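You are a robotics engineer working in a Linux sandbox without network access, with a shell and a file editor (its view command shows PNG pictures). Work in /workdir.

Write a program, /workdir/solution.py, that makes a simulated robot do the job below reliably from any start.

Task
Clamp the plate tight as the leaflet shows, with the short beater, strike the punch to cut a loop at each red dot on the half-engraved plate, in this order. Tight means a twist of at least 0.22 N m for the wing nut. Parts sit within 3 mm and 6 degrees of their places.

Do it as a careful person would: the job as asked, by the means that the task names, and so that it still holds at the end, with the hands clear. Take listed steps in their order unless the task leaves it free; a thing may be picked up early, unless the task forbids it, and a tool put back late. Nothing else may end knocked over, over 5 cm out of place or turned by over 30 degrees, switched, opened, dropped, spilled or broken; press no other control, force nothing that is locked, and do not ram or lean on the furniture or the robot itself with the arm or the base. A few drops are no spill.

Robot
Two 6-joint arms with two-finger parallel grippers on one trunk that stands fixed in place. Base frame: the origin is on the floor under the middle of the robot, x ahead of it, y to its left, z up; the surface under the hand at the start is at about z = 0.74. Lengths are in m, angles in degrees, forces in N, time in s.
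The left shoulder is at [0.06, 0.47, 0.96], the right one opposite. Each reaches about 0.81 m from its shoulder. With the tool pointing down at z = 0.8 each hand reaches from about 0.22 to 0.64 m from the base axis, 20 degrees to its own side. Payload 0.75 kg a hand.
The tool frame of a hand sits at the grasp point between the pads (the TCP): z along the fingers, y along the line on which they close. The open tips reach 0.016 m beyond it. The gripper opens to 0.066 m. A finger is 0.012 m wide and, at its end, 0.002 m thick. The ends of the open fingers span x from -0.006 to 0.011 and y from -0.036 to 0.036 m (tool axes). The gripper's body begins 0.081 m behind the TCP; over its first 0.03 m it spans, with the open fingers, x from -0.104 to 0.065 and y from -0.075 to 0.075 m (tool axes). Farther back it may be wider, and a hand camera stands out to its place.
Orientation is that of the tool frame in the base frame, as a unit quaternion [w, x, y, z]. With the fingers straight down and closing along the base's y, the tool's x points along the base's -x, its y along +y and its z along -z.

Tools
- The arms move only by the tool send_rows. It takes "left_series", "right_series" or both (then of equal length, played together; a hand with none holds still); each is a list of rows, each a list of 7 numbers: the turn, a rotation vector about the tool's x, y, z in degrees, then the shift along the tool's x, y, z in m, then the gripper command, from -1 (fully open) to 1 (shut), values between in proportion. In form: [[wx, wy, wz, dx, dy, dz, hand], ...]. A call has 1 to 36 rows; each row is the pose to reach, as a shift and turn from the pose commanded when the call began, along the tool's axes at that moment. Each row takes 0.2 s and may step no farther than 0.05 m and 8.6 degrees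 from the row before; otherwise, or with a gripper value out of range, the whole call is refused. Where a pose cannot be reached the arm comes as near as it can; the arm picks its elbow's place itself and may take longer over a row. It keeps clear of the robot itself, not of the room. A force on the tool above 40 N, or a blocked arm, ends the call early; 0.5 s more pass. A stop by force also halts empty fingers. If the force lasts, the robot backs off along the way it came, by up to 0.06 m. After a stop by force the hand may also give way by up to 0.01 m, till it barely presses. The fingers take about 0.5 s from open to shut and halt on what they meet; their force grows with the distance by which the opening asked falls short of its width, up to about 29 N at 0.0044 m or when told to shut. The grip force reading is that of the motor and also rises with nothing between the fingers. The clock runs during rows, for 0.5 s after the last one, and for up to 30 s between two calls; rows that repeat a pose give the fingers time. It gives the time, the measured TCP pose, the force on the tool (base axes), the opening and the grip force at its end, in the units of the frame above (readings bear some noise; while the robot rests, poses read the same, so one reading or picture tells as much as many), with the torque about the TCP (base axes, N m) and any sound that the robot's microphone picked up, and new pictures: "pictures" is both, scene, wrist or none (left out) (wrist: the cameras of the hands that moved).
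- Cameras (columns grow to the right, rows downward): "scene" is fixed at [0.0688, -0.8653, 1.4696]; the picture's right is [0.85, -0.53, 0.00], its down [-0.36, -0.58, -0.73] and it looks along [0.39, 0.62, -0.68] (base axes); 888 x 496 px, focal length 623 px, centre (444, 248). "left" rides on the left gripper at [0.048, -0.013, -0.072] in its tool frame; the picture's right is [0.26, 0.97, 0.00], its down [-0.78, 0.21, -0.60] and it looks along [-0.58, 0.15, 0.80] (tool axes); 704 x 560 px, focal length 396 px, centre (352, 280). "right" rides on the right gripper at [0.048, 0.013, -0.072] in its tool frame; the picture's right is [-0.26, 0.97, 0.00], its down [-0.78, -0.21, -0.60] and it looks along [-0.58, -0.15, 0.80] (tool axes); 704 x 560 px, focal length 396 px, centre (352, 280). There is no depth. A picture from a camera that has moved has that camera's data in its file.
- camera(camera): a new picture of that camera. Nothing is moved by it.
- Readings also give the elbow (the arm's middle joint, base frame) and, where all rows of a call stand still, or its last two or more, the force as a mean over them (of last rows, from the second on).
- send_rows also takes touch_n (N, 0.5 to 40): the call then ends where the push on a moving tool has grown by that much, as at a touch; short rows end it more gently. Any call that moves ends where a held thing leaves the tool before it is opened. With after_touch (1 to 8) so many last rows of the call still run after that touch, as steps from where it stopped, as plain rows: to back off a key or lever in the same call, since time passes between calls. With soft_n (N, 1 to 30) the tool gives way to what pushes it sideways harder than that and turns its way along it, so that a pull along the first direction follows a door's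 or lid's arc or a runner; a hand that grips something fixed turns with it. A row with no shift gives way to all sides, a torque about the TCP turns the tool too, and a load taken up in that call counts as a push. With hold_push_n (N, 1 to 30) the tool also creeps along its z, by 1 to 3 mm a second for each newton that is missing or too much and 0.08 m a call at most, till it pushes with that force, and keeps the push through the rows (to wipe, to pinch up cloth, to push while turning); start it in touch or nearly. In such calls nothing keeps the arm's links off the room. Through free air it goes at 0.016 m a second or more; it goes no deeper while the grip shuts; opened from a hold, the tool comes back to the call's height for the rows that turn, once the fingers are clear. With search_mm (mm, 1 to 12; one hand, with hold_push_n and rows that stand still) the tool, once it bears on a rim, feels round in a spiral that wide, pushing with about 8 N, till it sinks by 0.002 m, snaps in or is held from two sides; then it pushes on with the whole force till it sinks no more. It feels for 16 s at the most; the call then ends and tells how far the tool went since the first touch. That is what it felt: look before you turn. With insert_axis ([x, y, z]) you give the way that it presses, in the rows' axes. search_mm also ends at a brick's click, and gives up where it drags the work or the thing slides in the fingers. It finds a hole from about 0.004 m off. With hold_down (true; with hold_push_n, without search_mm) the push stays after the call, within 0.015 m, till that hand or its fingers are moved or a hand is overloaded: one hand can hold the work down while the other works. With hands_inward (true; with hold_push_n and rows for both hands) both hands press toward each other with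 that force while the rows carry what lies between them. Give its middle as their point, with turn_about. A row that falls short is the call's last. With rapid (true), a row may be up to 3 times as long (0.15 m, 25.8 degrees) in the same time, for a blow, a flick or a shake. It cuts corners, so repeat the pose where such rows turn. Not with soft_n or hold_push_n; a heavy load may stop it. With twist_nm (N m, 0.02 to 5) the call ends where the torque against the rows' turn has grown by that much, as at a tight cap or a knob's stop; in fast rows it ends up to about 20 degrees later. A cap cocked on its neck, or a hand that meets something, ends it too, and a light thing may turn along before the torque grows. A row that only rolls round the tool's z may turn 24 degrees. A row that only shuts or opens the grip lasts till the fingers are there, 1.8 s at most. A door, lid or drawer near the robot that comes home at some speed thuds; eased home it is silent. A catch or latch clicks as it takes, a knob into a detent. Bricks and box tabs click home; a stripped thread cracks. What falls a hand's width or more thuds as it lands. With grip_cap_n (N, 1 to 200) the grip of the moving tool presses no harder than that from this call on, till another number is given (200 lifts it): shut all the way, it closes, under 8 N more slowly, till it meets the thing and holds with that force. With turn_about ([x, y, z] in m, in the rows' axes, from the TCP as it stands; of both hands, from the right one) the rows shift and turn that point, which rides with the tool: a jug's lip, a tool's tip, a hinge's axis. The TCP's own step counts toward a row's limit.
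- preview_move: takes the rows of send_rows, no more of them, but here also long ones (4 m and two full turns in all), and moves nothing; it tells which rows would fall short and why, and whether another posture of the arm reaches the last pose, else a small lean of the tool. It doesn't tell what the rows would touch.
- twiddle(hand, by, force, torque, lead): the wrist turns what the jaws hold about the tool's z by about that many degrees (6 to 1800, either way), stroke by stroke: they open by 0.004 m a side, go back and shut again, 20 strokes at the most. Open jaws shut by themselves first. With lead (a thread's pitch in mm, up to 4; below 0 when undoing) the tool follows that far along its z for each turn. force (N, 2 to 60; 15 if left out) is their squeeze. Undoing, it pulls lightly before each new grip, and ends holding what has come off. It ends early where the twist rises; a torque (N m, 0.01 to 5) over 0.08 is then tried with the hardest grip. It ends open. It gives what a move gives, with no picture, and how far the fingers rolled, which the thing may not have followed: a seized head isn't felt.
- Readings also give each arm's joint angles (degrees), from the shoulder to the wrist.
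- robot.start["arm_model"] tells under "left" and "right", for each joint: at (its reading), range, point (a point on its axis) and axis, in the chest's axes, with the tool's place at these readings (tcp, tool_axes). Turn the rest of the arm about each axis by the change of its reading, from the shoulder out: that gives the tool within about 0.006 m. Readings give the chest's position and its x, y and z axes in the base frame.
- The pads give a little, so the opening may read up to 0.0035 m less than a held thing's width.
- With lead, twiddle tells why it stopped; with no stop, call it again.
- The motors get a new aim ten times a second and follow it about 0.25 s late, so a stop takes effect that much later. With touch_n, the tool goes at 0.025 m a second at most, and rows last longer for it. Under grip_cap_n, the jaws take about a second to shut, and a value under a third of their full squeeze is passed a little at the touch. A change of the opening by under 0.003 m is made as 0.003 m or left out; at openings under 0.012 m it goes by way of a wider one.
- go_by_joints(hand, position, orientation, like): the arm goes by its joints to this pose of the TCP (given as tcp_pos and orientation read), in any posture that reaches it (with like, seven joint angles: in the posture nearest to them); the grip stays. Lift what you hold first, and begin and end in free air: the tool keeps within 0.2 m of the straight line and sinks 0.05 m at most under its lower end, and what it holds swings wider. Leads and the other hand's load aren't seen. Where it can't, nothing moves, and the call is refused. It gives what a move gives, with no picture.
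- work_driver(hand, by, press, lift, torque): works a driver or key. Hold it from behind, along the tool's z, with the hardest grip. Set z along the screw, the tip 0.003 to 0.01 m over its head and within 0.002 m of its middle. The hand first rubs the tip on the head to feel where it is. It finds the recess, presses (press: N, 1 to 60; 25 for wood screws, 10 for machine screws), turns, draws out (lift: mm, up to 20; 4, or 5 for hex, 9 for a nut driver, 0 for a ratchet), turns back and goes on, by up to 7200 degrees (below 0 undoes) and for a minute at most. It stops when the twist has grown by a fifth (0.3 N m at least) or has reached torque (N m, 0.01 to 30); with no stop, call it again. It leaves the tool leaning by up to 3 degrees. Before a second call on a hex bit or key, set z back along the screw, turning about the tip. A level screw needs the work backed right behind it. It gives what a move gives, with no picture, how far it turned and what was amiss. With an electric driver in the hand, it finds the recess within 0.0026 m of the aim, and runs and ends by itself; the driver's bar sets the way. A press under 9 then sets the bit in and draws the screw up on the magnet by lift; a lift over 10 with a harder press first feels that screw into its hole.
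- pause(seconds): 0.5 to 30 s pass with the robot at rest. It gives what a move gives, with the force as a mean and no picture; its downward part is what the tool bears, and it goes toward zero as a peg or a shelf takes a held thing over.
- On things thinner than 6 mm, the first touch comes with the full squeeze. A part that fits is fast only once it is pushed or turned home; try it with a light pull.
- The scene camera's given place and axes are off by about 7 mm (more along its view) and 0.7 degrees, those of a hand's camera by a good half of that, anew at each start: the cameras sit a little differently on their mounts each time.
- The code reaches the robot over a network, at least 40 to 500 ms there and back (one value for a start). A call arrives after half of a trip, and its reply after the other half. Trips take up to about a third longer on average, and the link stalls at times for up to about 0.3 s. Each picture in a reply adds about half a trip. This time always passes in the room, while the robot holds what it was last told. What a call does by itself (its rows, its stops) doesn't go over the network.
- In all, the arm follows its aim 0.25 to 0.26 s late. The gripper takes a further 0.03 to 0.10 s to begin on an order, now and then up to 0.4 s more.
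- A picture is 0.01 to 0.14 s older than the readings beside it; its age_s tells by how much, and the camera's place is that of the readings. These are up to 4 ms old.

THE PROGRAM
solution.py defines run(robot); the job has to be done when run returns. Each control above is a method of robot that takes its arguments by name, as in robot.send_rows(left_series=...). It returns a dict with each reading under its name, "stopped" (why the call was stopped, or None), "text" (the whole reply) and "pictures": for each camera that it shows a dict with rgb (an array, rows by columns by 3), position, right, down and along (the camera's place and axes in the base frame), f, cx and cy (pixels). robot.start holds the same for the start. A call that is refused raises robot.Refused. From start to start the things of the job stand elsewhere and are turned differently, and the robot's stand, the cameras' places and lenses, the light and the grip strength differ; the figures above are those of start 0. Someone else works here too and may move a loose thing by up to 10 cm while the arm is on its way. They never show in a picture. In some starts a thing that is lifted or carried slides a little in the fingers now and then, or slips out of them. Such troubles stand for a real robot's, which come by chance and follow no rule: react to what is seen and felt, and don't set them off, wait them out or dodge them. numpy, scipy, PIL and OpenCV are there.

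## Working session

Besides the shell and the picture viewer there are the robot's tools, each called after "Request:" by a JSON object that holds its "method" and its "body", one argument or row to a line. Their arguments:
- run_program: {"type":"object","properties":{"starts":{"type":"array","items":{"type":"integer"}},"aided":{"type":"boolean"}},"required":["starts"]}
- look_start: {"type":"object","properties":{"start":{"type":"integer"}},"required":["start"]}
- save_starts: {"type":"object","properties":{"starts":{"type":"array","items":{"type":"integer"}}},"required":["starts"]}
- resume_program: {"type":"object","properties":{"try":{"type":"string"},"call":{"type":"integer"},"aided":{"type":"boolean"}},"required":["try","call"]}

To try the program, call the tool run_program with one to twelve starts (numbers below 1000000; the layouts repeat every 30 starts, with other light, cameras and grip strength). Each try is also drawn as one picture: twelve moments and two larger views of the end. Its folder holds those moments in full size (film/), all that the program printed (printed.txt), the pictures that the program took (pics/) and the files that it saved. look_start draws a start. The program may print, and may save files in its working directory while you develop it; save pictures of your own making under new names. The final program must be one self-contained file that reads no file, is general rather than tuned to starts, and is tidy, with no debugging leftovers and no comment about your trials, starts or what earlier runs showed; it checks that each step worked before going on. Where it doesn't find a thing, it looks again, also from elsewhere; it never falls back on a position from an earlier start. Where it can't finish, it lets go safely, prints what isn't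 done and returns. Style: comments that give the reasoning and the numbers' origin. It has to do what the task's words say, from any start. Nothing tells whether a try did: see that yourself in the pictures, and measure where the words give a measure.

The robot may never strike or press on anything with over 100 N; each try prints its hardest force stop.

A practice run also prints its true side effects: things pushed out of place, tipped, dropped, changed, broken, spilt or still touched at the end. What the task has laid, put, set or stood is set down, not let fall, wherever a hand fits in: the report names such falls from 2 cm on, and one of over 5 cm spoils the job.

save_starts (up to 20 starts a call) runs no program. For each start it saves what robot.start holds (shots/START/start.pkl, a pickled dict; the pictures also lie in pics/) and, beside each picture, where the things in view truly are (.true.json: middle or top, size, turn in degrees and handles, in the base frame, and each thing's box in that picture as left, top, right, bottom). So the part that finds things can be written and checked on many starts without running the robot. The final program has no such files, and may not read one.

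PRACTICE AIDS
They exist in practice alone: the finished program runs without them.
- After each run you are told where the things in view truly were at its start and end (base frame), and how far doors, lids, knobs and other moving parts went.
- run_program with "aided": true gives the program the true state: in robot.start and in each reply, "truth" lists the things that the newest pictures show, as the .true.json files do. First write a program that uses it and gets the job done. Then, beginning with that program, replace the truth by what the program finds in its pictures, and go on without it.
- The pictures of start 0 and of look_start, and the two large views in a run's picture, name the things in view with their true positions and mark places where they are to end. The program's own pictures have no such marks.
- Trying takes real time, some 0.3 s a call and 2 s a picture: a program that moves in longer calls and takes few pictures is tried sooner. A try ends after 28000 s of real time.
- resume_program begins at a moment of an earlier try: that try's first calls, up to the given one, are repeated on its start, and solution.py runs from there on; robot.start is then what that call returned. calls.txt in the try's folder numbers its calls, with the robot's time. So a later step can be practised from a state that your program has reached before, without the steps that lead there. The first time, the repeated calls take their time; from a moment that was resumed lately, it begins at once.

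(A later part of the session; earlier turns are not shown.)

```bash
cd /workdir; cat src/40_arm.py; cat src/30_vision.py
```

```text
# ----------------------------------------------------------------------------------------------
# Moving an arm. Plans are in true joint angles; the motors read these less the calibrated
# offsets, and are commanded that much further as their friction will hold them back.
# ----------------------------------------------------------------------------------------------

SHOULDER_JOINT = np.array([0, 1.0, 0, 0, 0, 0])


def quaternion_pose(p, q):
    T = shift(p)
    T[:3, :3] = Rotation.from_quat([*q[1:], q[0]]).as_matrix()
    return T


class Arm:
    def __init__(self, robot, side):
        self.robot, self.side = robot, side
        self.offsets = np.zeros(6)
        self.hold, self.load = None, 0.0        # what is in the hand, and its mass in kg
        self.grip = -1.0
        self.learned = np.zeros((2, 6))         # lag beyond the model, going up and going down
        self.read(robot.start)
        picture = robot.start["pictures"][side]
        camera = shift(picture["position"])
        axes = np.array([picture[k] for k in ("right", "down", "along")]).T
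        camera[:3, :3] = Rotation.from_matrix(axes).as_matrix()
        self.nominal_mount = inv(self.reported) @ camera
        self.mount = self.nominal_mount.copy()
        self.rebase(self.reported, self.motors)

    def rebase(self, command, command_q, adrift=True):
        self.command, self.command_q = command, command_q.copy()
        self.aim = self.q                       # the posture that the command is meant to give
        self.way = np.zeros(6)                  # the way each joint last went
        self.adrift = adrift                    # whether the robot's own command may differ from this one

    # -- readings --

    def read(self, reply):
        self.reply, s = reply, self.side
        self.reported = quaternion_pose(reply[s + "_tcp_pos"], reply[s + "_orientation"])
        self.opening, self.force = reply[s + "_gripper_width"], np.array(reply[s + "_ft_force"])
        self.twist = self.reported[:3, 2] @ reply[s + "_ft_torque"]     # N m about the fingers' axis
        # The angles are rounded to 0.1 degrees, which is 1 mm at the tool; the pose refines them.
        q = np.delete(reply[s + "_joint angles"], 2) * JOINT_SIGN[s]
        T = fk(s, q)
        miss = np.r_[pos(self.reported) - pos(T), untwist(self.reported @ inv(T))[3:]]
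        weight = 1 / np.array([1e-4] * 3 + [1e-3] * 3)
        J = jacobian(s, q) * weight[:, None]
        self.motors = q + np.linalg.solve(J.T @ J + np.eye(6) / 0.05 ** 2, J.T @ (miss * weight))

    @property
    def q(self):
        return self.motors + self.offsets

    @property
    def tool(self):
        return fk(self.side, self.q)

    def look(self):
        """A picture with the arm at rest."""
        self.view = View(self, self.send([self.command], pictures="wrist")["pictures"][self.side])
        return self.view

    # -- commands --

    def call(self, control, **arguments):
        try:
            self.read(control(**arguments))
        except self.robot.Refused as refusal:
            self.adrift = True
            raise Stopped(str(refusal)) from refusal
        if self.reply["stopped"]:
            # After a stop the robot takes a measured pose as its command.
            self.rebase(self.reported, self.motors)
            raise (Lost if "left the tool" in self.reply["stopped"] else Stopped)(self.reply["stopped"])

    def neutral(self, q):
        """The command under which the joints stay at a posture, with their friction to spare both ways."""
        return q - self.offsets - (self.lag(q, np.ones(6)) + self.lag(q, -np.ones(6))) / 2

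    def anchor(self, q):
        """Goes to a posture by an absolute command. Rows count from the robot's last command, which it
        changes without saying to what after a stop or at the end of its reach."""
        command_q = self.neutral(q)
        T = fk(self.side, command_q)
        x, y, z, w = Rotation.from_matrix(T[:3, :3]).as_quat().tolist()
        like = np.insert(q * JOINT_SIGN[self.side], 2, 0).tolist()
        self.call(self.robot.go_by_joints, hand=self.side, position=pos(T).tolist(), orientation=[w, x, y, z], like=like)
        self.rebase(T, command_q, False)

    def send(self, poses, **options):
        """Commands these poses, one a row, in as many calls as it takes."""
        for first in range(0, len(poses), 36):
            batch = poses[first:first + 36]
            steps = untwist(inv(self.command) @ np.array(batch))
            rows = np.c_[np.degrees(steps[:, 3:]), steps[:, :3], np.full(len(batch), self.grip)]
            self.call(self.robot.send_rows, **{self.side + "_series": rows.tolist()}, **options)
            self.command = batch[-1]
        return self.reply

    def lag(self, q, way):
        """Degrees by which each motor comes to rest off its command, going one way or the other.

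        Measured in slow moves through free air; it grows with the torque that a joint bears.
        """
        g = gravity_torque(self.side, q, self.load)
        up = [-0.13, 0.085 * g[1] - 0.4, -0.15, 0.5 * g[3] - 0.15, 0.5 * g[4] - 0.1, -0.1]
        down = [0.15, 0.24 * g[1] + 0.6, 0.15 * g[2], 0.5 * g[3] + 0.15, 0.5 * g[4] + 0.28, 0.1]
        return np.where(way > 0, up + self.learned[0], down + self.learned[1])

    def rows(self, first, last, rapid=False):
        """Poses from one command to the next. A row may step 0.05 m and 8.6 degrees, or 24 if it only
        rolls; a rapid one thrice that."""
        span = untwist(inv(fk(self.side, first)) @ fk(self.side, last))
        most = 8.2 if (last - first)[:5].any() else 23
        share = max(np.linalg.norm(span[:3]) / 0.047, np.degrees(np.linalg.norm(span[3:])) / most)
        return list(fk(self.side, np.linspace(first, last, int(share / (3 if rapid else 1)) + 2)[1:]))

    def drive(self, q, path, speed, hold=1, **options):
        """Commands the way from posture q through others, at so many metres a row at the most."""
        command_q, way, poses = self.command_q, self.way, [self.command]
        for goal in path:
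            change = goal - q
            moves = abs(change) > 0.03          # a third of an encoder step
            way = np.where(moves, np.sign(change), way)
            span = np.linalg.norm(pos(fk(self.side, q)) - pos(fk(self.side, goal)))
            rows, share = np.ceil(max(span / speed, abs(change).max() / speed / 400, 1)), 0.0
            while share < 0.999:
                step = 1 / rows
                if change[1] < -0.03 and not options.get("rapid"):
                    # A shoulder that is asked to lift faster than it can trips the force stop.
                    step = min(step, max(2 * lifting_reserve(self.side, q + change * share, self.load), 0.6) / -change[1])
                share = min(share + step, 1)
                via = q + change * share
                aim = np.where(moves, via - self.offsets - self.lag(via, way), command_q)
                poses += self.rows(command_q, aim, options.get("rapid"))
                command_q = aim
            q = np.where(moves, goal, q)
        self.send(poses[1:] + poses[-1:] * hold, **options)
        self.command_q, self.way, self.aim = command_q, way, q

    def follow(self, path, speed=0.04, **options):
        """Moves through postures in free air."""
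        if self.adrift:
            with contextlib.suppress(Stopped):
                before = self.q
                self.anchor(self.q)
                dbg("anchor", self.q - before)
        leg = path[-1] - ([self.q] + list(path))[-2]
        self.drive(self.q, path, speed, **options)
        self.adrift = np.linalg.norm(pos(self.tool - fk(self.side, self.aim))) > 12 * MM
        if self.adrift: dbg("ADRIFT", self.side, speed, self.q - self.aim, self.q.round())
        # Only slow last legs show the friction; fast ones overshoot.
        if speed <= 0.015 and not self.adrift:
            miss = np.clip(self.q - self.aim, -0.5, 0.5) * (abs(leg) > 0.4) * 0.35
            self.learned = np.clip(self.learned + [miss * (self.way > 0), miss * (self.way < 0)], -0.8, 0.8)

    def ease(self, path, speed=0.004, **options):
        """Slow moves in or near contact. They go on from the last aim and not from the readings,
        so the soft joints give way to what the hand meets."""
        self.drive(self.aim, path, speed, **options)

    def relax(self):
        """Takes the strain off whatever the hand touches: the joints are told to stay where they are."""
        q, command_q = self.q, self.neutral(self.q)
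        self.send(self.rows(self.command_q, command_q))
        self.command_q, self.aim, self.way = command_q, q, np.zeros(6)

    def stir(self, radius):
        """Draws a small circle with waist and wrist, while shoulder and elbow keep their push. The more
        level the hand, the flatter the circle, since the wrist would only bob it up and down."""
        share = np.array([0.3, 0, 0, 1, 1, 0])
        slopes = jacobian(self.side, self.aim)[:3] * share * [[1], [1], [0.7]]
        steer = share[:, None] * np.linalg.pinv(np.r_[slopes, 0.2 * MM * np.eye(6)])[:, :2]
        middle = self.aim
        self.ease([middle + steer @ polar(radius, a) for a in range(0, 361, 45)] + [middle], 0.01)

    def dipped(self, q, depth):
        """The posture in which the shoulder alone has taken the tool down by so much."""
        return q + SHOULDER_JOINT * depth / -jacobian(self.side, q)[2, 1]

    def descend(self, landing, beyond=0.0, speed=0.003):
        """Comes down to a posture by the shoulder, and is told to go `beyond` it. Small steps first
        take up the friction, which varies by several millimetres; the rest is then followed exactly."""
        start, drop = self.tool[2, 3], self.tool[2, 3] - fk(self.side, landing)[2, 3]
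        # The first step starts from the present command, or half a degree short of where the shoulder should give.
        expected = self.lag(self.q, np.ones(6))[1]
        spare = (self.motors - self.command_q)[1] - expected if self.way[1] > 0 else 0.5
        self.aim = self.q - SHOULDER_JOINT * spare
        for _ in range(8):
            self.ease([self.dipped(self.aim, 2.5 * MM)], speed)
            if start - self.tool[2, 3] > MM:
                break
        dbg("descend", _, spare, (self.q - self.aim)[1], (start - self.tool[2, 3]) * 1e3, drop * 1e3)
        self.ease([self.dipped(self.aim, max(drop - start + self.tool[2, 3], 0) + beyond)], speed)
        short = drop - start + self.tool[2, 3]
        if short > 1.5 * MM and not beyond:
            self.ease([self.dipped(self.aim, min(short, 6 * MM))], speed)

    def line_up(self, T, height, point=np.zeros(3), tolerance=0.6 * MM):
        """Gets ready to come down onto a pose by the shoulder alone; gives the posture down there.

        The shoulder moves smoothly, but the other joints stick and then jump by half a degree,
        some 2 mm at the tool. So they are set beforehand: the wrist is drawn back and brought up
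        again till the shoulder's arc takes `point` (tool frame) through its place.
        """
        ideal = posture(self.side, T, self.q, point)
        change = self.dipped(ideal, -height) - self.q
        change *= abs(change) > [0.3, 0.15, 0.7, 2, 2, 2]
        if change.any():
            self.follow([self.q + change], 0.01)

        def askew(q):
            return np.degrees(np.linalg.norm(untwist(fk(self.side, q) @ inv(fk(self.side, ideal)))[3:]))

        for attempt in range(8):
            landing = posture(self.side, T, self.q, point, keep=(0, 2, 3, 4, 5))
            miss = np.linalg.norm(pos((fk(self.side, landing) - T) @ shift(point)))
            better = posture(self.side, T, self.q, point, keep=(0, 2))
            if askew(better) > 2.5:             # the wrist of a level hand cannot make up for the elbow
                better = posture(self.side, T, self.q, point, keep=(0,))
            change = self.dipped(better, -height) - self.q
            if attempt == 7 or (miss < tolerance * (1 + attempt / 6) and (askew(landing) < 1.2 or abs(change[2:]).max() < 1)):
                dbg("line_up", attempt, miss * 1e3, askew(landing))
                return landing
            moves = abs(change) > [1, 0, 0.1, 0.1, 0.1, 0.4]
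            # The shoulder joins in only where the hand would otherwise end up too low.
            moves[1] = change[1] < self.dipped(self.q, -height / 2)[1] - self.q[1]
            self.follow([self.q + (change - [0, 0.5, 0.8, 1.1, 1.1, 1.1]) * moves, self.q + change * moves], 0.008)

    def line(self, start, end, step=0.015, **how):
        """Postures along a straight line between two tool poses, without the first."""
        span = np.r_[pos(end) - pos(start), untwist(end @ inv(start))[3:]]
        n = int(max(np.linalg.norm(span[:3]) / step, np.degrees(np.linalg.norm(span[3:])) / 10)) + 1
        path = [self.q]
        for k in range(1, n + 1):
            path.append(posture(self.side, about(pos(start), twist(span * k / n)) @ start, path[-1], **how))
        return path[1:]

    def rise(self, height, speed=0.012):
        self.follow(self.line(self.tool, shift(height * EZ) @ self.tool, 0.01), speed)

    def open_to(self, opening):
        """Sets the fingers' opening for the moves that follow."""
        self.grip = float(np.clip(1 - 2 * opening / MAX_OPENING, -1, 1))

    def set_grip(self, opening, **options):
        """Opens or shuts the fingers with the arm at rest."""
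        self.open_to(opening)
        self.send([self.command] * 3, **options)


# ----------------------------------------------------------------------------------------------
# Fitting shapes to pictures
# ----------------------------------------------------------------------------------------------

def features(colours):
    """Lightness, redness and yellowness as log ratios, so that the light's strength drops out."""
    c = np.log(colours + 10)
    return np.stack([c.mean(-1), c[..., 0] - c[..., 1], c[..., 1] - c[..., 2]], -1)


def sample(image, uv):
    """The image at pixel positions of any array shape."""
    flat = uv.reshape(-1, 2).astype(np.float32)
    rows = np.resize(flat, (len(flat) // 1000 + 1, 1000, 2))
    values = cv2.remap(image, rows[..., 0], rows[..., 1], cv2.INTER_LINEAR, borderMode=cv2.BORDER_REPLICATE)
    return values.reshape(rows.shape[0] * 1000, -1)[:len(flat)].reshape(uv.shape[:-1] + image.shape[2:])


class View:
    """A picture from a hand camera, with the arm's state when it was taken."""

    def __init__(self, arm, picture):
        self.arm, self.motors, self.opening = arm, arm.motors.copy(), arm.opening
        self.image = cv2.GaussianBlur(picture["rgb"].astype(np.float32), (0, 0), 0.6)
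        light = features(self.image)[..., 0]
        self.grain = np.median(abs(light - cv2.GaussianBlur(light, (0, 0), 2))[light > np.median(light)])
        self.f = picture["f"]
        self.centre = np.array([picture["cx"], picture["cy"]]) - 0.5     # pixels count from their middles
        self.locate()

    def locate(self):
        """Takes the camera's place from the arm's latest calibration."""
        self.tool = fk(self.arm.side, self.motors + self.arm.offsets)
        self.camera = self.tool @ self.arm.mount

    def project(self, points):
        v = (points - pos(self.camera)) @ self.camera[:3, :3]
        return v[..., :2] / np.maximum(v[..., 2:], 0.005) * self.f + self.centre

    def inside(self, uv, border=0.0):
        size = np.array(self.image.shape[1::-1])
        return ((uv > border) & (uv < size - 1 - border)).all(-1)

    def on_plane(self, uv, z):
        """Where the rays through these pixels meet the level plane at height z."""
        d = (np.asarray(uv, float) - self.centre) / self.f
        rays = np.concatenate([d, np.ones(d.shape[:-1] + (1,))], -1) @ self.camera[:3, :3].T
        return pos(self.camera) + rays * ((z - pos(self.camera)[2]) / np.minimum(rays[..., 2:], -1e-3))

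    def fingers(self):
        return [(SLIM_FINGER, self.tool @ T) for T in both_fingers(self.opening)]

    def hidden(self, points, others=(), margin=1.5 * MM):
        """Which points lie behind the camera's own fingers or behind other (solid, pose) pairs."""
        hidden = np.zeros(len(points), bool)
        for solid, T in self.fingers() + list(others):
            back = inv(T)
            hidden |= solid.hides(apply(back, pos(self.camera)[None])[0], apply(back, points), margin)
        return hidden

    def runs_across(self, uv, normals):
        """Whether the picture changes along the normals there, and not so much sideways."""
        spots = uv[:, None] + np.array([[-1], [0], [1]]) * normals[:, None]
        changes = [(features(sample(self.image, spots + way[:, None]))
                    - features(sample(self.image, spots - way[:, None]))) ** 2
                   for way in (1.5 * normals, 1.5 * normals[:, ::-1] * [1, -1])]
        return changes[0].sum((1, 2)) > 3 * changes[1].sum((1, 2))

    def find_edges(self, uv, normals, contrasts, reach):
        """Along each normal, the offset in pixels of the best edge within reach, and its strength."""
        t = np.arange(-reach - 2.5, reach + 2.51, 0.5)
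        line = uv[:, None] + t[:, None] * normals[:, None]
        along = (normals[:, ::-1] * [1, -1])[:, None]
        profile = sum(sample(self.image, line + s * along) for s in (-1, 0, 1)) / 3
        F = features(profile)
        step = (F[:, 1:-9] + F[:, 3:-7] - F[:, 7:-3] - F[:, 9:-1]) / 2
        # Where no contrast is known any step counts, less the gentle slope of a shadow round it.
        slope = (F[:, :-10] + F[:, 1:-9] - F[:, 3:-7] - F[:, 2:-8]
                 + F[:, 7:-3] + F[:, 8:-2] - F[:, 9:-1] - F[:, 10:]) / 2
        strength = np.where(contrasts.any(1)[:, None], (step * contrasts[:, None]).sum(-1),
                            np.linalg.norm((step - 0.5 * slope) * [1.5, 1.5, 1], axis=-1))
        t = t[5:-5]
        best = np.argmax(strength * (1 - 0.4 * (t / reach) ** 2), 1)
        k = np.arange(len(best))
        # The logarithm would pull an edge to its dark side, so the plain colours place it.
        window = profile[k[:, None], best[:, None] + np.arange(1, 10)]
        fall = np.einsum("nkc,nc->nk", window[:, :-1] - window[:, 1:], window[:, 0] - window[:, -1])
        fall = np.maximum(fall, 0) ** 2
        fine = fall @ (np.arange(8) - 3.5) * 0.5 / (fall.sum(1) + 1e-9)
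        return t[best] + fine, strength[k, best]


def outline(view, shape, T, spacing=4.0):
    """Points on a shape's edges as a view sees it: in its own frame, with normals and contrasts."""
    eye = apply(inv(T), pos(view.camera)[None])[0]
    found = []
    for solid in shape.outlined:
        uv = view.project(apply(T, solid.corners))
        a = cv2.convexHull(uv.astype(np.float32), returnPoints=False)[:, 0]
        b = np.roll(a, -1)
        length = np.linalg.norm(uv[b] - uv[a], axis=1)
        ends = np.cumsum(length)
        s = np.arange(0, ends[-1], max(spacing, ends[-1] / 150))
        k = np.searchsorted(ends, s, side="right")
        part = (1 - (ends[k] - s) / length[k])[:, None]
        points = solid.corners[a[k]] * (1 - part) + solid.corners[b[k]] * part
        normals = unit((uv[b] - uv[a])[k][:, ::-1] * [1, -1])
        normals *= np.sign(((uv[a[k]] - uv.mean(0)) * normals).sum(1))[:, None]
        keep = np.ones(len(points), bool)
        for other in shape.solids:
            if other is not solid:
                # Outlines of one material merge, so there the solid behind counts too.
                merge = other.contrast == solid.contrast
                keep &= ~other.hides(eye, eye + (points - eye) * (2 if merge else 0.99), 0.2 * MM)
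        found.append((points[keep], normals[keep], solid.contrast))
    for rim in shape.rims:
        if (eye - rim.centre)[2] * rim.facing <= 0:
            continue
        pixels = 2 * np.pi * rim.radius * view.f / np.linalg.norm(eye - rim.centre)
        out = circle(1, 0, n=int(np.clip(pixels / spacing, 12, 200)))
        points = rim.centre + rim.radius * out
        toward = (unit(eye - points) * out).sum(1)
        keep = {"near": toward > 0.03, "far": toward < -0.03, "all": toward > -2}[rim.half]
        for solid in shape.solids:
            if solid.depth(rim.centre) > MM or rim.radius > 0.1:
                keep &= ~solid.hides(eye, eye + (points - eye) * 0.98, 0.2 * MM)
        uv = view.project(apply(T, points))
        normals = unit((np.roll(uv, 1, 0) - np.roll(uv, -1, 0))[:, ::-1] * [1, -1])
        normals *= np.sign(((view.project(apply(T, points + 1e-4 * out)) - uv) * normals).sum(1))[:, None]
        found.append((points[keep], normals[keep], rim.contrast))
    return (np.concatenate([p for p, _, _ in found]), np.concatenate([n for _, n, _ in found]),
            np.concatenate([np.tile(c or (0, 0, 0), (len(p), 1)) for p, _, c in found]))


class Fit:
    """A fitted pose; `match` is the share of the `count` expected edge points that were found."""

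    def __init__(self, pose, match, count, information):
        self.pose, self.match, self.count, self.information = pose, match, count, information


def freedom(shifts, turns, axes=np.eye(4)):
    """How far a fit may stray from its guess (mm, degrees, along some axes), as an information matrix."""
    A = np.kron(np.eye(2), axes[:3, :3])
    return A @ np.diag(np.r_[np.array(shifts) * MM, np.radians(turns)] ** -2.0) @ A.T


def fit_shape(views, shape, guess, prior, reaches=(12, 8, 5, 3, 3), others=(), start=None):
    """Moves a shape from a guessed pose till its outline lies on the edges in the views."""
    T = (guess if start is None else start).copy()
    match, count, H = 0.0, 0, prior
    for reach in reaches:
        pairs, count = [], 0
        for view in views:
            points, normals, contrasts = outline(view, shape, T)
            uv = view.project(apply(T, points))
            seen = view.inside(uv, 4)
            seen[seen] = ~view.hidden(apply(T, points[seen]), others)
            if seen.sum() >= 4:
                offsets, strength = view.find_edges(uv[seen], normals[seen], contrasts[seen], reach)
                # Bare steel on the grey table gives the faintest edges; grain stays under this.
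                edge = strength > np.where(contrasts[seen].any(1), 0.12, np.clip(14 * view.grain, 0.06, 0.12))
                target = uv[seen] + offsets[:, None] * normals[seen]
                edge &= contrasts[seen].any(1) | view.runs_across(target, normals[seen])
                pairs.append((view, points[seen][edge], normals[seen][edge], target[edge]))
                count += seen.sum()
        if not pairs:
            return Fit(T, 0.0, 0, prior)
        for _ in range(4):
            residual, slopes = [], []
            for view, points, normals, target in pairs:
                P = apply(T, points)
                v = (P - pos(view.camera)) @ view.camera[:3, :3]
                g = np.c_[normals, -(normals * v[:, :2]).sum(1) / v[:, 2]] * (view.f / v[:, 2:])
                g = g @ view.camera[:3, :3].T
                residual.append(((view.project(P) - target) * normals).sum(1))
                slopes.append(np.c_[g, np.cross(P - pos(T), g)])
            residual, slopes = np.concatenate(residual), np.concatenate(slopes)
            # Neighbouring points share their errors, so they count with three times their scatter.
            scatter = max(0.5, reach / 5)
            weight = 1 / (1 + (residual / scatter) ** 2) / (3 * scatter) ** 2
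            H = slopes.T * weight @ slopes + prior
            strayed = np.r_[pos(T) - pos(guess), untwist(T @ inv(guess))[3:]]
            step = -np.linalg.solve(H, slopes.T * weight @ residual + prior @ strayed)
            T = about(pos(T), twist(step)) @ T
        match = (abs(residual) < shape.blur).sum() / count
    return Fit(T, match, count, H)


class Chart:
    """A level plane as a grid, onto which views are laid so that searches are in metres."""

    def __init__(self, low, high, z, cell):
        x, y = (np.arange(a, b, cell) for a, b in zip(low, high))
        self.points = np.stack(np.broadcast_arrays(x[:, None], y[None], z), -1)
        self.cell = cell

    def lay(self, view, others=()):
        """The view's features on the grid, and where the grid is in sight."""
        uv = view.project(self.points)
        clear = np.ones(view.image.shape[:2], np.float32)
        for k, (solid, T) in enumerate(view.fingers() + list(others)):
            corners = apply(T, solid.corners)
            if ((corners - pos(view.camera)) @ view.camera[:3, 2]).min() > 0 or k < 2:
                hull = cv2.convexHull(np.clip(view.project(corners), -3000, 3000).astype(np.int32))
                cv2.fillConvexPoly(clear, hull, 0)
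                cv2.polylines(clear, [hull], True, 0, 13 if k < 2 else 5)
        return features(sample(view.image, uv)), (sample(clear, uv) > 0.99) & view.inside(uv, 2)

    def band(self, values, seen, inner, outer):
        """Mean of the values seen between two radii (mm) round each cell, and the share seen."""
        n = int(outer * MM / self.cell) + 1
        r = np.hypot(*np.mgrid[-n:n + 1, -n:n + 1]) * self.cell / MM
        kernel = ((r >= inner) & (r <= outer)).astype(np.float32)
        total, share = (cv2.filter2D(a.astype(np.float32), -1, kernel / kernel.sum(),
                                     borderType=cv2.BORDER_CONSTANT) for a in (values * seen, seen))
        return total / np.maximum(share, 0.05), share

    def peak(self, score):
        return self.points[np.unravel_index(np.argmax(score), score.shape)]
```

```bash
cd /workdir; cat src/75_handle.py; cat src/90_run.py; cat src/dev_util.py src/dev_r.py
```

```text
# ----------------------------------------------------------------------------------------------
# Taking and putting. The hand's camera sees both the part and its place, so what is corrected
# is the gap between the two, in which the arm's own errors cancel.
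# ----------------------------------------------------------------------------------------------

def imagined(arm, tool, opening):
    """The view that a hand's camera would have from a tool pose; only its geometry is of use."""
    view = copy.copy(arm.view)
    view.tool, view.camera, view.opening = tool, tool @ arm.mount, opening
    return view


def lookout(shop, arm, thing, tool, terrain):
    """A posture a little back from and over a tool pose, with a good view of a thing."""
    best, best_score = None, -np.inf
    opening = arm.opening if arm.hold else MAX_OPENING
    skin = hand_skin(arm, opening)
    others, top = shop.solids(thing.middle, thing), apply(thing.pose, thing.shape.corners)[:, 2].max()
    # A hand that lies nearly level with its camera underneath has to bow to see the table.
    for bow in (0, 25, 45):
        for back, up in itertools.product((0, 0.025, 0.05, 0.08), (0.02, 0.04, 0.07, 0.1, 0.13)):
            q = posture(arm.side, shift(up * EZ) @ tool @ shift(0, 0, -back) @ turn(1, bow), ik(arm.side, tool))
            T = fk(arm.side, q)
            # The hand stays above the thing's top, in case it has been moved under it.
            if terrain.gap(terrain.wide, T[None], skin)[0] > 4 * MM and apply(T, skin)[:, 2].min() > top + 3 * MM:
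                view = imagined(arm, T, opening)
                points = apply(thing.pose, outline(view, thing.shape, thing.pose, 12)[0])
                score = (view.inside(view.project(points), 15) & ~view.hidden(points, others)).mean() - 2 * (back + up)
                if score > best_score:
                    best, best_score = q, score
        if best_score > 0.4:
            break
    if best is None:
        raise Failed(f"there is no room to look at the {thing.name}")
    return best


def refit(shop, views, thing, stray=6, reaches=(22, 14, 8, 5, 3, 3)):
    """Fits a thing that stands on a level top to new views of it."""
    spin = 0.01 if thing.round else stray
    lean = 3 if thing.name == "punch" else 0.5  # it has that much play in its stand
    return fit_shape(views, thing.shape, thing.pose, freedom([stray, stray, 1.5], [lean, lean, spin]),
                     reaches, shop.solids(thing.middle, thing))


class Hold:
    """A thing in a hand. `grip` is the tool's pose in the thing's frame."""

    def __init__(self, shop, arm, thing, kind, grip):
        self.shop, self.arm, self.thing, self.kind, self.grip = shop, arm, thing, kind, grip
        self.skin = np.concatenate([cover(solid, 8 * MM) for solid in thing.shape.solids])
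        self.origin, self.taken = thing.pose, arm.tool      # where it was taken, and the hand's pose then
        self.settled = grip                     # the grip since the thing was last seen to shift

    @property
    def pose(self):
        return self.arm.tool @ inv(self.grip)

    @property
    def load(self):
        """Points of the thing in the tool's frame."""
        return apply(inv(self.grip), self.skin)

    @property
    def firm(self):
        """Whether the thing still keeps the fingers apart; the pads give by up to 3.5 mm."""
        return self.arm.opening > self.kind.width * 0.6 - 2 * MM

    def check(self):
        if not self.firm:
            raise Lost(f"the {self.thing.name} is not in the hand")

    def measure(self, view, pivots=(4, 8, 12, 17, 22)):
        """Sees how the thing sits in the fingers: it can slide along the pads and pivot between them.

        Every picture shows it from the same side, so the fits start from the same grip; one after
        the other they would creep along the line of sight.
        """
        self.check()
        starts = itertools.chain(
            [view.tool @ inv(self.settled), view.tool @ inv(self.grip)],
            (view.tool @ turn(1, sign * a) @ inv(self.grip) for a in pivots for sign in (-1, 1)),
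            (shift(-slide * MM * EZ) @ view.tool @ inv(self.grip) for slide in (5, 10)))
        # The fit turns the thing about its own origin, so the pivot between the pads is moved there.
        A = np.eye(6)
        A[:3, 3:] = np.cross(np.eye(3), pos(view.tool - view.tool @ inv(self.grip))).T
        prior, fits = A.T @ freedom(*self.kind.play, view.tool) @ A, []
        for start in starts:
            fits.append(fit_shape([view], self.kind.held_shape, start, prior, (24, 16, 10, 6, 4, 3, 3)))
            if fits[-1].match > 0.7:
                break
        # Only a clearly better fit is believed over the one that stays near the last grip.
        fit = max(fits, key=lambda fit: fit.match + 0.15 * (fit is fits[0]))
        if fit.match > 0.45:
            self.grip = inv(fit.pose) @ view.tool
            if fit is not fits[0]:
                self.settled = self.grip
        return fit

    def carry(self, pose):
        """Takes the thing to a pose in free air."""
        goal = posture(self.arm.side, pose @ self.grip, self.arm.q, pos(inv(self.grip)))
        self.shop.travel(self.arm, goal)
        self.check()

    def line_up(self, pose, height, tolerance=0.6 * MM):
        return self.arm.line_up(pose @ self.grip, height, pos(inv(self.grip)), tolerance)

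    def above(self, pose):
        """How far the thing is over a pose, where the fingers hold it."""
        return self.arm.tool[2, 3] - (pose @ self.grip)[2, 3]

    def release(self, rise=0.04):
        arm = self.arm
        self.thing.pose = self.pose
        arm.load = 0.0
        arm.relax()
        arm.set_grip(self.kind.loose)
        arm.hold = None
        arm.rise(rise)


def approach(shop, arm, thing, tool, opening, views=()):
    """Brings a hand just over a tool pose at a thing, after a last look at it. Gives that pose as it
    has to be now, or None if the thing is so far off that the plan is upset."""
    terrain = shop.terrain()
    arm.open_to(MAX_OPENING)
    shop.travel(arm, lookout(shop, arm, thing, tool, terrain), terrain)
    view = arm.look()
    fit = refit(shop, [view, *views], thing)
    dbg("take", thing, view, fit)
    if fit.match < 0.45:
        raise Moved(thing)
    change, thing.pose = fit.pose @ inv(thing.pose), fit.pose
    if np.linalg.norm(pos(change @ tool) - pos(tool)) > 7 * MM or abs(heading(change[:3, 0])) > 8:
        return None
    tool = change @ tool
    above, hover = shift(0.03 * EZ) @ tool, arm.dipped(posture(arm.side, tool, arm.q), -7 * MM)
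    arm.open_to(opening)
    arm.follow(arm.line(arm.tool, above) + arm.line(above, fk(arm.side, hover)), 0.012)
    return tool


def take(shop, thing, move, lift=0.03, views=()):
    """Takes a thing as planned. If it does not lie as the plan had it, this gives None."""
    arm, kind = shop.arms[move.side], move.kind
    thing.pose = move.start
    tool = approach(shop, arm, thing, move.start @ move.grip, kind.wide, views)
    if tool is None:
        return None
    # Where the fingers' ends have to be just over the ground, they feel for it.
    ground = shop.terrain(thing)
    gap = ground.gap(ground.tight, tool[None], finger_points(kind.width))[0]
    for attempt in range(3):
        arm.descend(arm.line_up(tool, 7 * MM, tolerance=1.2 * MM), (gap + 2 * MM) * (gap < 3 * MM))
        miss = np.linalg.norm(pos(arm.tool) - pos(tool) + EZ * gap * (gap < 3 * MM))
        dbg("at", untwist(arm.tool @ inv(tool))[3:] * 57, (pos(arm.tool) - pos(tool)) * 1e3, gap * 1e3)
        if miss < (3 + attempt) * MM:
            break
    else:
        raise Lost(f"the fingers do not get round the {thing.name}")
    arm.set_grip(0)
    arm.hold = Hold(shop, arm, thing, kind, inv(thing.pose) @ arm.tool)
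    dbg("width", arm.opening)
    arm.hold.check()
    arm.load = kind.mass
    arm.rise(lift, 0.01)
    dbg("lifted", thing, gravity_torque(arm.side, arm.q, arm.load)[1], gravity_torque(arm.side, arm.q, 0)[1], (arm.motors - arm.command_q)[1:3], arm.force)
    arm.hold.check()
    return arm.hold


def rake(shop, thing, sweep):
    """Sweeps a part along the table with the fingers; it may turn or tumble on the way."""
    arm = shop.arms[sweep.side]
    tool = approach(shop, arm, thing, sweep.tool, RAKE_OPENING)
    if tool is not None:
        arm.descend(arm.line_up(tool, 7 * MM, tolerance=1.5 * MM))
        dbg("hooked", (pos(arm.tool) - pos(tool)) * 1e3, arm.force, arm.look())
        arm.ease(arm.line(tool, shift(sweep.way) @ tool, 0.01), 0.005)
        dbg("raked", (pos(arm.tool) - pos(tool) - sweep.way) * 1e3, arm.force, arm.look())
        arm.rise(0.04)
        thing.pose = shift(sweep.move) @ thing.pose
        shop.find_again(thing)


def set_down(hold, pose, settle=np.eye(4)):
    """Puts a thing down on a level top; `settle` is how it will move once it is let go."""
    arm, thing = hold.arm, hold.thing
    hold.carry(shift(0.02 * EZ) @ pose)
    if hold.kind.exact:
        view = arm.look()
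        fit = hold.measure(view)
        dbg("held", hold.thing, view, fit)
    arm.descend(hold.line_up(pose, 8 * MM, 3 * MM), 2.5 * MM)
    dbg("down", hold.above(pose) * 1e3)
    hold.release()
    thing.pose = shift((pos(thing.pose) - pos(pose)) * [1, 1, 0]) @ settle @ pose
    if not hold.kind.exact:
        hold.shop.find_again(thing)


def put_back(hold):
    """Puts a thing down with the hand as it took it, however it may have turned in the fingers since."""
    pose = hold.taken @ inv(hold.grip)
    low, ground = (apply(T, hold.thing.shape.corners)[:, 2].min() for T in (pose, hold.origin))
    set_down(hold, shift(max(ground - low, 0) * EZ) @ pose)


def align(hold, goal, entry):
    """Brings a thing just over its place (block frame) by sight. Gives that place as this arm sees it,
    and the posture in which the thing enters it."""
    shop, arm, thing = hold.shop, hold.arm, hold.thing
    site, spread = shop.block, inv(freedom([2.5] * 3, [0.5] * 3))
    hold.carry(shift((entry + 0.03) * EZ) @ site @ goal)
    for k in range(4):
        view = arm.look()
        held = hold.measure(view)
        others = shop.solids(hold.pose[:3, 3], thing, block=False) + [(s, hold.pose) for s in thing.shape.solids]
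        fit = fit_shape([view], BLOCK_CLOSE, site, inv(spread), (12, 8, 5, 3, 3), others)
        if fit.match > 0.45:
            site, spread = fit.pose, inv(fit.information)
        spread = spread + inv(freedom([0.4] * 3, [0.1] * 3))
        before = arm.q
        landing = hold.line_up(shift(max(entry - MM, 0) * EZ) @ site @ goal, (7 if entry else 11) * MM)
        dbg("align", thing, view, held, fit, pos(inv(shop.block) @ site) * 1e3, pos(inv(hold.grip)) * 1e3)
        if k and abs(arm.q - before).max() < 0.6:
            break
    return site @ goal, landing


def press_to(hold, seat, depth):
    """Pushes a thing down till it is no more than `depth` over its seat, feeling round if it catches."""
    arm, radius = hold.arm, 1.5 * MM
    for _ in range(8):
        before = hold.above(seat)
        dbg("press", before * 1e3, depth * 1e3, hold.arm.force, (pos(hold.pose) - pos(seat))[:2] * 1e3)
        if before < depth or radius > 5 * MM:
            break
        arm.stir(radius)
        sunk = before - hold.above(seat)
        if sunk < 0.2 * MM:
            radius += MM
        elif hold.above(seat) > depth:          # it is on its way in, and the push is kept up
            arm.ease([arm.dipped(arm.aim, sunk + 0.5 * MM)], 0.003)
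    return hold.above(seat) < depth


def insert(hold, goal, entry):
    """Puts a thing into its place; `entry` is the height over that at which it could catch on a rim."""
    arm = hold.arm
    # What the camera judges worst is how far away the thing is, so later tries are made nearer and farther.
    for farther in np.array([0, 0, 1.5, -1.5, 3, -3]) * MM:
        ahead = inv(hold.shop.block)[:3, :3] @ unit(pos(hold.pose - arm.tool @ arm.mount) * [1, 1, 0])
        seat, landing = align(hold, shift(farther * ahead) @ goal, entry)
        # 5 mm of overtravel press with 5 to 15 N, depending on the arm's reach.
        arm.descend(landing, np.clip(entry, 2.5 * MM, 5 * MM))
        entered = not entry or press_to(hold, seat, max(entry - 2.8 * MM, 2.2 * MM))
        # A nut slides the last bit by itself; more pushing would only cock it in the fingers.
        enough = (4.2 if hold.thing.name == "nut" else 1.2) * MM
        while entry and entered and hold.above(seat) > enough:
            before = hold.above(seat)
            down = min(before + 3 * MM, 8 * MM)
            arm.drive(arm.q, arm.line(arm.tool, shift(0, 0, -down) @ arm.tool, 0.004), 0.003)
            entered = press_to(hold, seat, max(before - 2 * MM, 2.8 * MM, enough))
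            if before < 3.5 * MM:
                break
        if entered:
            dbg("seat", hold.above(seat) * 1e3, arm.force)
            return hold.release()
        arm.rise(entry + 0.01 - hold.above(seat), 0.006)
        hold.settled = hold.grip
        if angle_between(hold.grip[:3, 2], (inv(hold.origin) @ hold.taken)[:3, 2]) > 12:
            break                               # it has turned so far that a new grip is better
    raise Lost(f"the {hold.thing.name} does not go into its place")


# What else a strap or a nut can do on its stud: swing round, or sit cocked on the tip.
ON_A_STUD = [*turn(2, [20, -20, 40, -40, 60, -60, 90]),
             *(shift(6 * MM * EZ) @ turn(axis, a) for a in (15, -15, 30, -30) for axis in (0, 1))]


def inspect(shop, arm, thing, play, near=True):
    """Sees how a thing sits on the block, by fitting both to the same views; gives its pose there.

    `play`: mm by which its place lets it stray sideways; `near`: whether the hand is over it already.
    """
    arm.open_to(MAX_OPENING)
    pose, seen = thing.pose, 0
    prior = freedom([play, play, 3], [3, 3, 0.01 if thing.round else 5])
    for swing in [None] * near + [0, 60, -60]:
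        for view in [arm.look()] if swing is None else shop.peek(arm, thing.middle, 0.2, swing, 10):
            site = fit_shape([view], BLOCK_CLOSE, shop.block, freedom([2] * 3, [0.4] * 3), (10, 7, 5, 3, 3),
                             shop.solids(thing.middle, block=False))
            error = site.pose @ inv(shop.block) if site.match > 0.4 else np.eye(4)
            fits = []
            for guess in [np.eye(4)] + ON_A_STUD * (thing.name in ("strap", "nut") and not seen):
                fits.append(fit_shape([view], thing.shape, error @ pose @ guess, prior, (14, 9, 6, 4, 3, 3),
                                      shop.solids(thing.middle, thing)))
                if fits[-1].match > 0.65:
                    break
            fit = max(fits, key=lambda fit: fit.match + 0.1 * (fit is fits[0]))
            spread = np.sqrt(np.diag(inv(fit.information)))
            dbg("inspect", thing, view, fit, site, spread * ([1e3] * 3 + [57] * 3))
            if fit.match > 0.45:
                pose, prior, seen = inv(error) @ fit.pose, fit.information, seen + 1
                if spread[:3].max() < 1.1 * MM and spread[5] < np.radians(2):
                    thing.pose = pose
                    return inv(shop.block) @ pose
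    if seen < 2:
        raise Lost(f"the {thing.name} is not seen in its place")
    thing.pose = pose
    return inv(shop.block) @ pose


# ----------------------------------------------------------------------------------------------
# The job
# ----------------------------------------------------------------------------------------------

def let_go(shop):
    """Puts back whatever the hands hold, and takes them out of the way."""
    for arm in sorted(2 * list(shop.arms.values()), key=lambda arm: arm is shop.waiting):
        try:
            if arm.hold and arm.hold.thing.name == "punch":
                return_punch(arm.hold, arm.hold.origin)
            elif arm.hold:
                put_back(arm.hold)
            shop.park(arm)
        except Failed as trouble:
            get_clear(shop, trouble)


def run(robot):
    shop, places = Shop(robot), leaflet_places()
    to_do = ["put the clamp together", "tighten the wing nuts", "cut the loops and put the tools back"]
    try:
        shop.survey()
        fetch_early(shop, places)
        for place in places:
            fit_part(shop, place)
        to_do.pop(0)
        tighten_clamp(shop, places)
        to_do.pop(0)
        Chasing(shop).finish()
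        to_do.pop(0)
    except Failed as trouble:
        dbg("GIVE UP", trouble)
        note("giving up:", trouble)
    let_go(shop)
    note("not done: " + "; ".join(to_do) if to_do else "done")


import pickle
np.set_printoptions(linewidth=200, suppress=True, precision=2)
def draw(view, things, scale=1, crop=None, size=None):
    """things: list of (shape, T). returns BGR image"""
    im = np.clip(view.image, 0, 255).astype(np.uint8)[:, :, ::-1].copy()
    o = np.zeros(2)
    if crop is not None:
        c = view.project(np.asarray(crop[0], float)[None])[0]; w = int(crop[1] * view.f / np.linalg.norm(crop[0] - pos(view.camera)))
        o = np.clip(np.round(c - w), -5000, 5000); M = np.float32([[1, 0, -o[0]], [0, 1, -o[1]]]); im = cv2.warpAffine(im, M, (2 * w, 2 * w))
        scale = (size or 400) / (2 * w)
    im = cv2.resize(im, None, fx=scale, fy=scale, interpolation=cv2.INTER_CUBIC if scale > 1 else cv2.INTER_AREA)
    for shape, T in things:
        P, n, c = outline(view, shape, T, 4.0)
        if not len(P): continue
        W = apply(T, P); hid = view.hidden(W)
        for uv, h in zip(view.project(W), hid):
            x = ((uv - o + .5) * scale - .5) * 16
            if abs(x).max() < 1e6: cv2.circle(im, (int(x[0]), int(x[1])), 14, (0, 0, 255) if h else (0, 255, 0), -1, cv2.LINE_AA, 4)
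    return im
def mont(ims, cols, scale=1.0):
    ims = [cv2.resize(i, None, fx=scale, fy=scale, interpolation=cv2.INTER_AREA) for i in ims]
    h = max(i.shape[0] for i in ims); w = max(i.shape[1] for i in ims); rows = (len(ims) + cols - 1) // cols
    M = np.zeros((rows * h, cols * w, 3), np.uint8)
    for k, i in enumerate(ims): M[k // cols * h:k // cols * h + i.shape[0], k % cols * w:k % cols * w + i.shape[1]] = i
    return M
class FakeArm:
    pass
def pack(v):
    return dict(side=v.arm.side, motors=v.motors, opening=v.opening, rgb=v.rgb, f=v.f, c=v.centre, offsets=v.arm.offsets.copy(), mount=v.arm.mount.copy())
def unpack(d, cal=None):
    a = FakeArm(); a.side, a.motors, a.opening = d['side'], d['motors'], d['opening']
    a.offsets, a.mount = (d['offsets'], d['mount']) if cal is None else cal[d['side']]
    return View(a, dict(rgb=d['rgb'], f=d['f'], cx=d['c'][0] + .5, cy=d['c'][1] + .5))
_vinit = View.__init__
def _init(self, arm, picture):
    _vinit(self, arm, picture); self.rgb = picture['rgb']
View.__init__ = _init
NAMES={'round anvil':('anvil',ANVIL),'leather ring':('ring',RING),'half-engraved plate':('plate',PLATE),'heel post':('post',POST),'clamp strap':('strap',STRAP),'wing nut':('nut',NUT),'short beater':('beater',BEATER),'teal punch':('punch',PUNCH),'punch stand':('stand',STAND),'leaflet':('leaflet',LEAFLET)}
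def truth_pose(t):
    n,sh=NAMES[t['name']]
    return n,sh,shift(t['centre'])@turn(2,t['yaw']+(90 if n in('plate','leaflet') else 0))@turn(0,t['tilt'] if n!='punch' else 0)@shift(-sh.middle)
DBG={'n':0,'calls':0}; SEEN=set()
class Counting:
    def __init__(s,r): s.r=r
    def __getattr__(s,n):
        a=getattr(s.r,n)
        if n in('send_rows','go_by_joints','camera','pause','twiddle','preview_move'):
            def f(**k):
                DBG['calls']+=1; r=a(**k); DBG['t']=r.get('time_s',0) if isinstance(r,dict) else 0
                for l in r.get('text','').split('\n'):
                    if 'sound' in l.lower() or 'hear' in l.lower(): LOG('SOUND '+l)
                    elif not l.startswith(('time_s','left','right','chest')) and l.strip() not in ('','done','Done.'):
                        key=''.join(c for c in l if c.isalpha())
                        if key not in SEEN or 'short' in l or 'reach' in l: LOG('TEXT '+l)
                        SEEN.add(key)
                return r
            return f
        return a
def dbg(tag,*a):
    out=[tag]; view=None; th=None; things=[]
    for x in a:
        if isinstance(x,View): view=x
        elif isinstance(x,Thing): th=x; out.append(x.name)
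        elif isinstance(x,tuple) and isinstance(x[-1],Fit): out.append('m%.2f/%d'%(x[1].match,x[1].count)); things.append((x[0],x[1].pose))
        elif isinstance(x,Fit):
            out.append('m%.2f/%d'%(x.match,x.count)); things.append((BLOCK if things or th is None else th.shape,x.pose))
            if len(things)==1 and th is not None and tag=='take': out.append(str(((pos(x.pose)-pos(th.pose))*1e3).round(1)))
        elif isinstance(x,float): out.append('%.4g'%x)
        else: out.append(str(x))
    if view is not None:
        DBG['n']+=1; out.append('#%d'%DBG['n']); cv2.imwrite('d%03d.jpg'%DBG['n'],draw(view,things),[1,88])
    LOG(' '.join(out))
def LOG(s):
    with open('log.txt','a') as f: f.write('[%d %.0fs] %s\n'%(DBG['calls'],DBG.get('t',0),s))
def save_state(shop,name):
    rs=[(a,a.robot) for a in shop.arms.values()]
    for a,r in rs: a.robot=None
    import io
    pickle.dump((shop_state(shop),dict(DBG)),open('state_%s.pkl'%name,'wb'))
    for a,r in rs: a.robot=r
    LOG('STATE %s at call %d'%(name,DBG['calls']))
def shop_state(shop):
    arms={s:{k:v for k,v in a.__dict__.items() if k not in('view','reply','robot','hold')} for s,a in shop.arms.items()}
    for s,a in shop.arms.items(): arms[s]['held']=a.hold and (shop.things.index(a.hold.thing),a.hold.grip)
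    c=shop.calibration
    return dict(arms=arms,views={s:pack(a.view) for s,a in shop.arms.items()},cal={k:v for k,v in c.__dict__.items() if k!='arms'},things=[(t.name,t.pose,t.placed) for t in shop.things])
SHAPES={n:s for n,s in NAMES.values()}
def load_state(robot,path):
    st,d=pickle.load(open(path,'rb')); DBG.update(d); shop=Shop.__new__(Shop); shop.arms={}
    for s,v in st['arms'].items():
        a=Arm.__new__(Arm); a.adrift=False; a.__dict__.update(v); a.robot=robot; a.hold=None; a.view=unpack(st['views'][s]); a.view.arm=a; shop.arms[s]=a
    shop.calibration=Calibration(shop.arms); shop.calibration.__dict__.update(st['cal']); shop.rng=np.random.default_rng(0); shop.things=[]; shop.in_the_way=[]; shop.waiting=None
    for n,T,p in st['things']:
        t=Thing(n,SHAPES[n],T); t.placed=p; shop.things.append(t)
    for a in shop.arms.values():
        if getattr(a,'held',None): t=shop.things[a.held[0]]; a.hold=Hold(shop,a,t,KINDS[t.name],a.held[1])
    return shop
def dev_places(shop):
    places=leaflet_places()
    for p in places:
        for t in shop.things:
            if t.name==p.name and t.placed and np.linalg.norm(pos(shop.block@p.pose)-pos(t.pose))<.02: p.thing=t
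    return places
def tru(shop,a,name,near=None):
    out=[]
    for t in a.reply.get('truth',[]):
        if NAMES.get(t['name'],[0])[0]==name and (near is None or np.linalg.norm(t['centre']-near)<.04):
            out.append('%s y%s t%s'%((apply(inv(shop.block),np.array([t['centre']]))[0]*1e3).round(1),t['yaw'],t['tilt']))
    return ' '.join(out)

import traceback
_run,_fit,_tight,_fe,_let=run,fit_part,tighten_clamp,fetch_early,let_go
EXPERIMENT=True; WINDINGS=[]; _wi=Winding.__init__
def _w(s,*a): _wi(s,*a); WINDINGS.append(s)
Winding.__init__=_w
def fetch_early(shop,p): save_state(shop,'cal'); _fe(shop,p); save_state(shop,'fetched')
def fit_part(shop,p):
    _fit(shop,p); save_state(shop,'p%d'%(sum(t.placed for t in shop.things)-1))
def tighten_clamp(shop,n): _tight(shop,n); save_state(shop,'tight')
def let_go(shop):
    save_state(shop,'last')
    if not any(a.hold for a in shop.arms.values()) and all(t.placed for t in shop.named('nut')):
        L=shop.arms['left']; L.open_to(MAX_OPENING); dbg('end',*shop.peek(L,apply(shop.named('plate')[0].pose,DOTS)[1],.2))
        if EXPERIMENT and 'truth' in L.reply and len(WINDINGS)==3:
            dbg('straps',tru(shop,L,'strap'))
            for w in WINDINGS[:2]:
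                w.sight(); dbg('before',tru(shop,w.arm,'strap',w.nut.middle))
                w.under.pose=w.under.pose@turn(2,skew_of(shop,w.under)+5); straighten(shop,w.under); w.sight(); dbg('after',w.stroke()); w.arm.rise(.03); w.sight()
    _let(shop)
def run(robot):
    try: _run(Counting(robot))
    except Exception: LOG(traceback.format_exc()); raise
```

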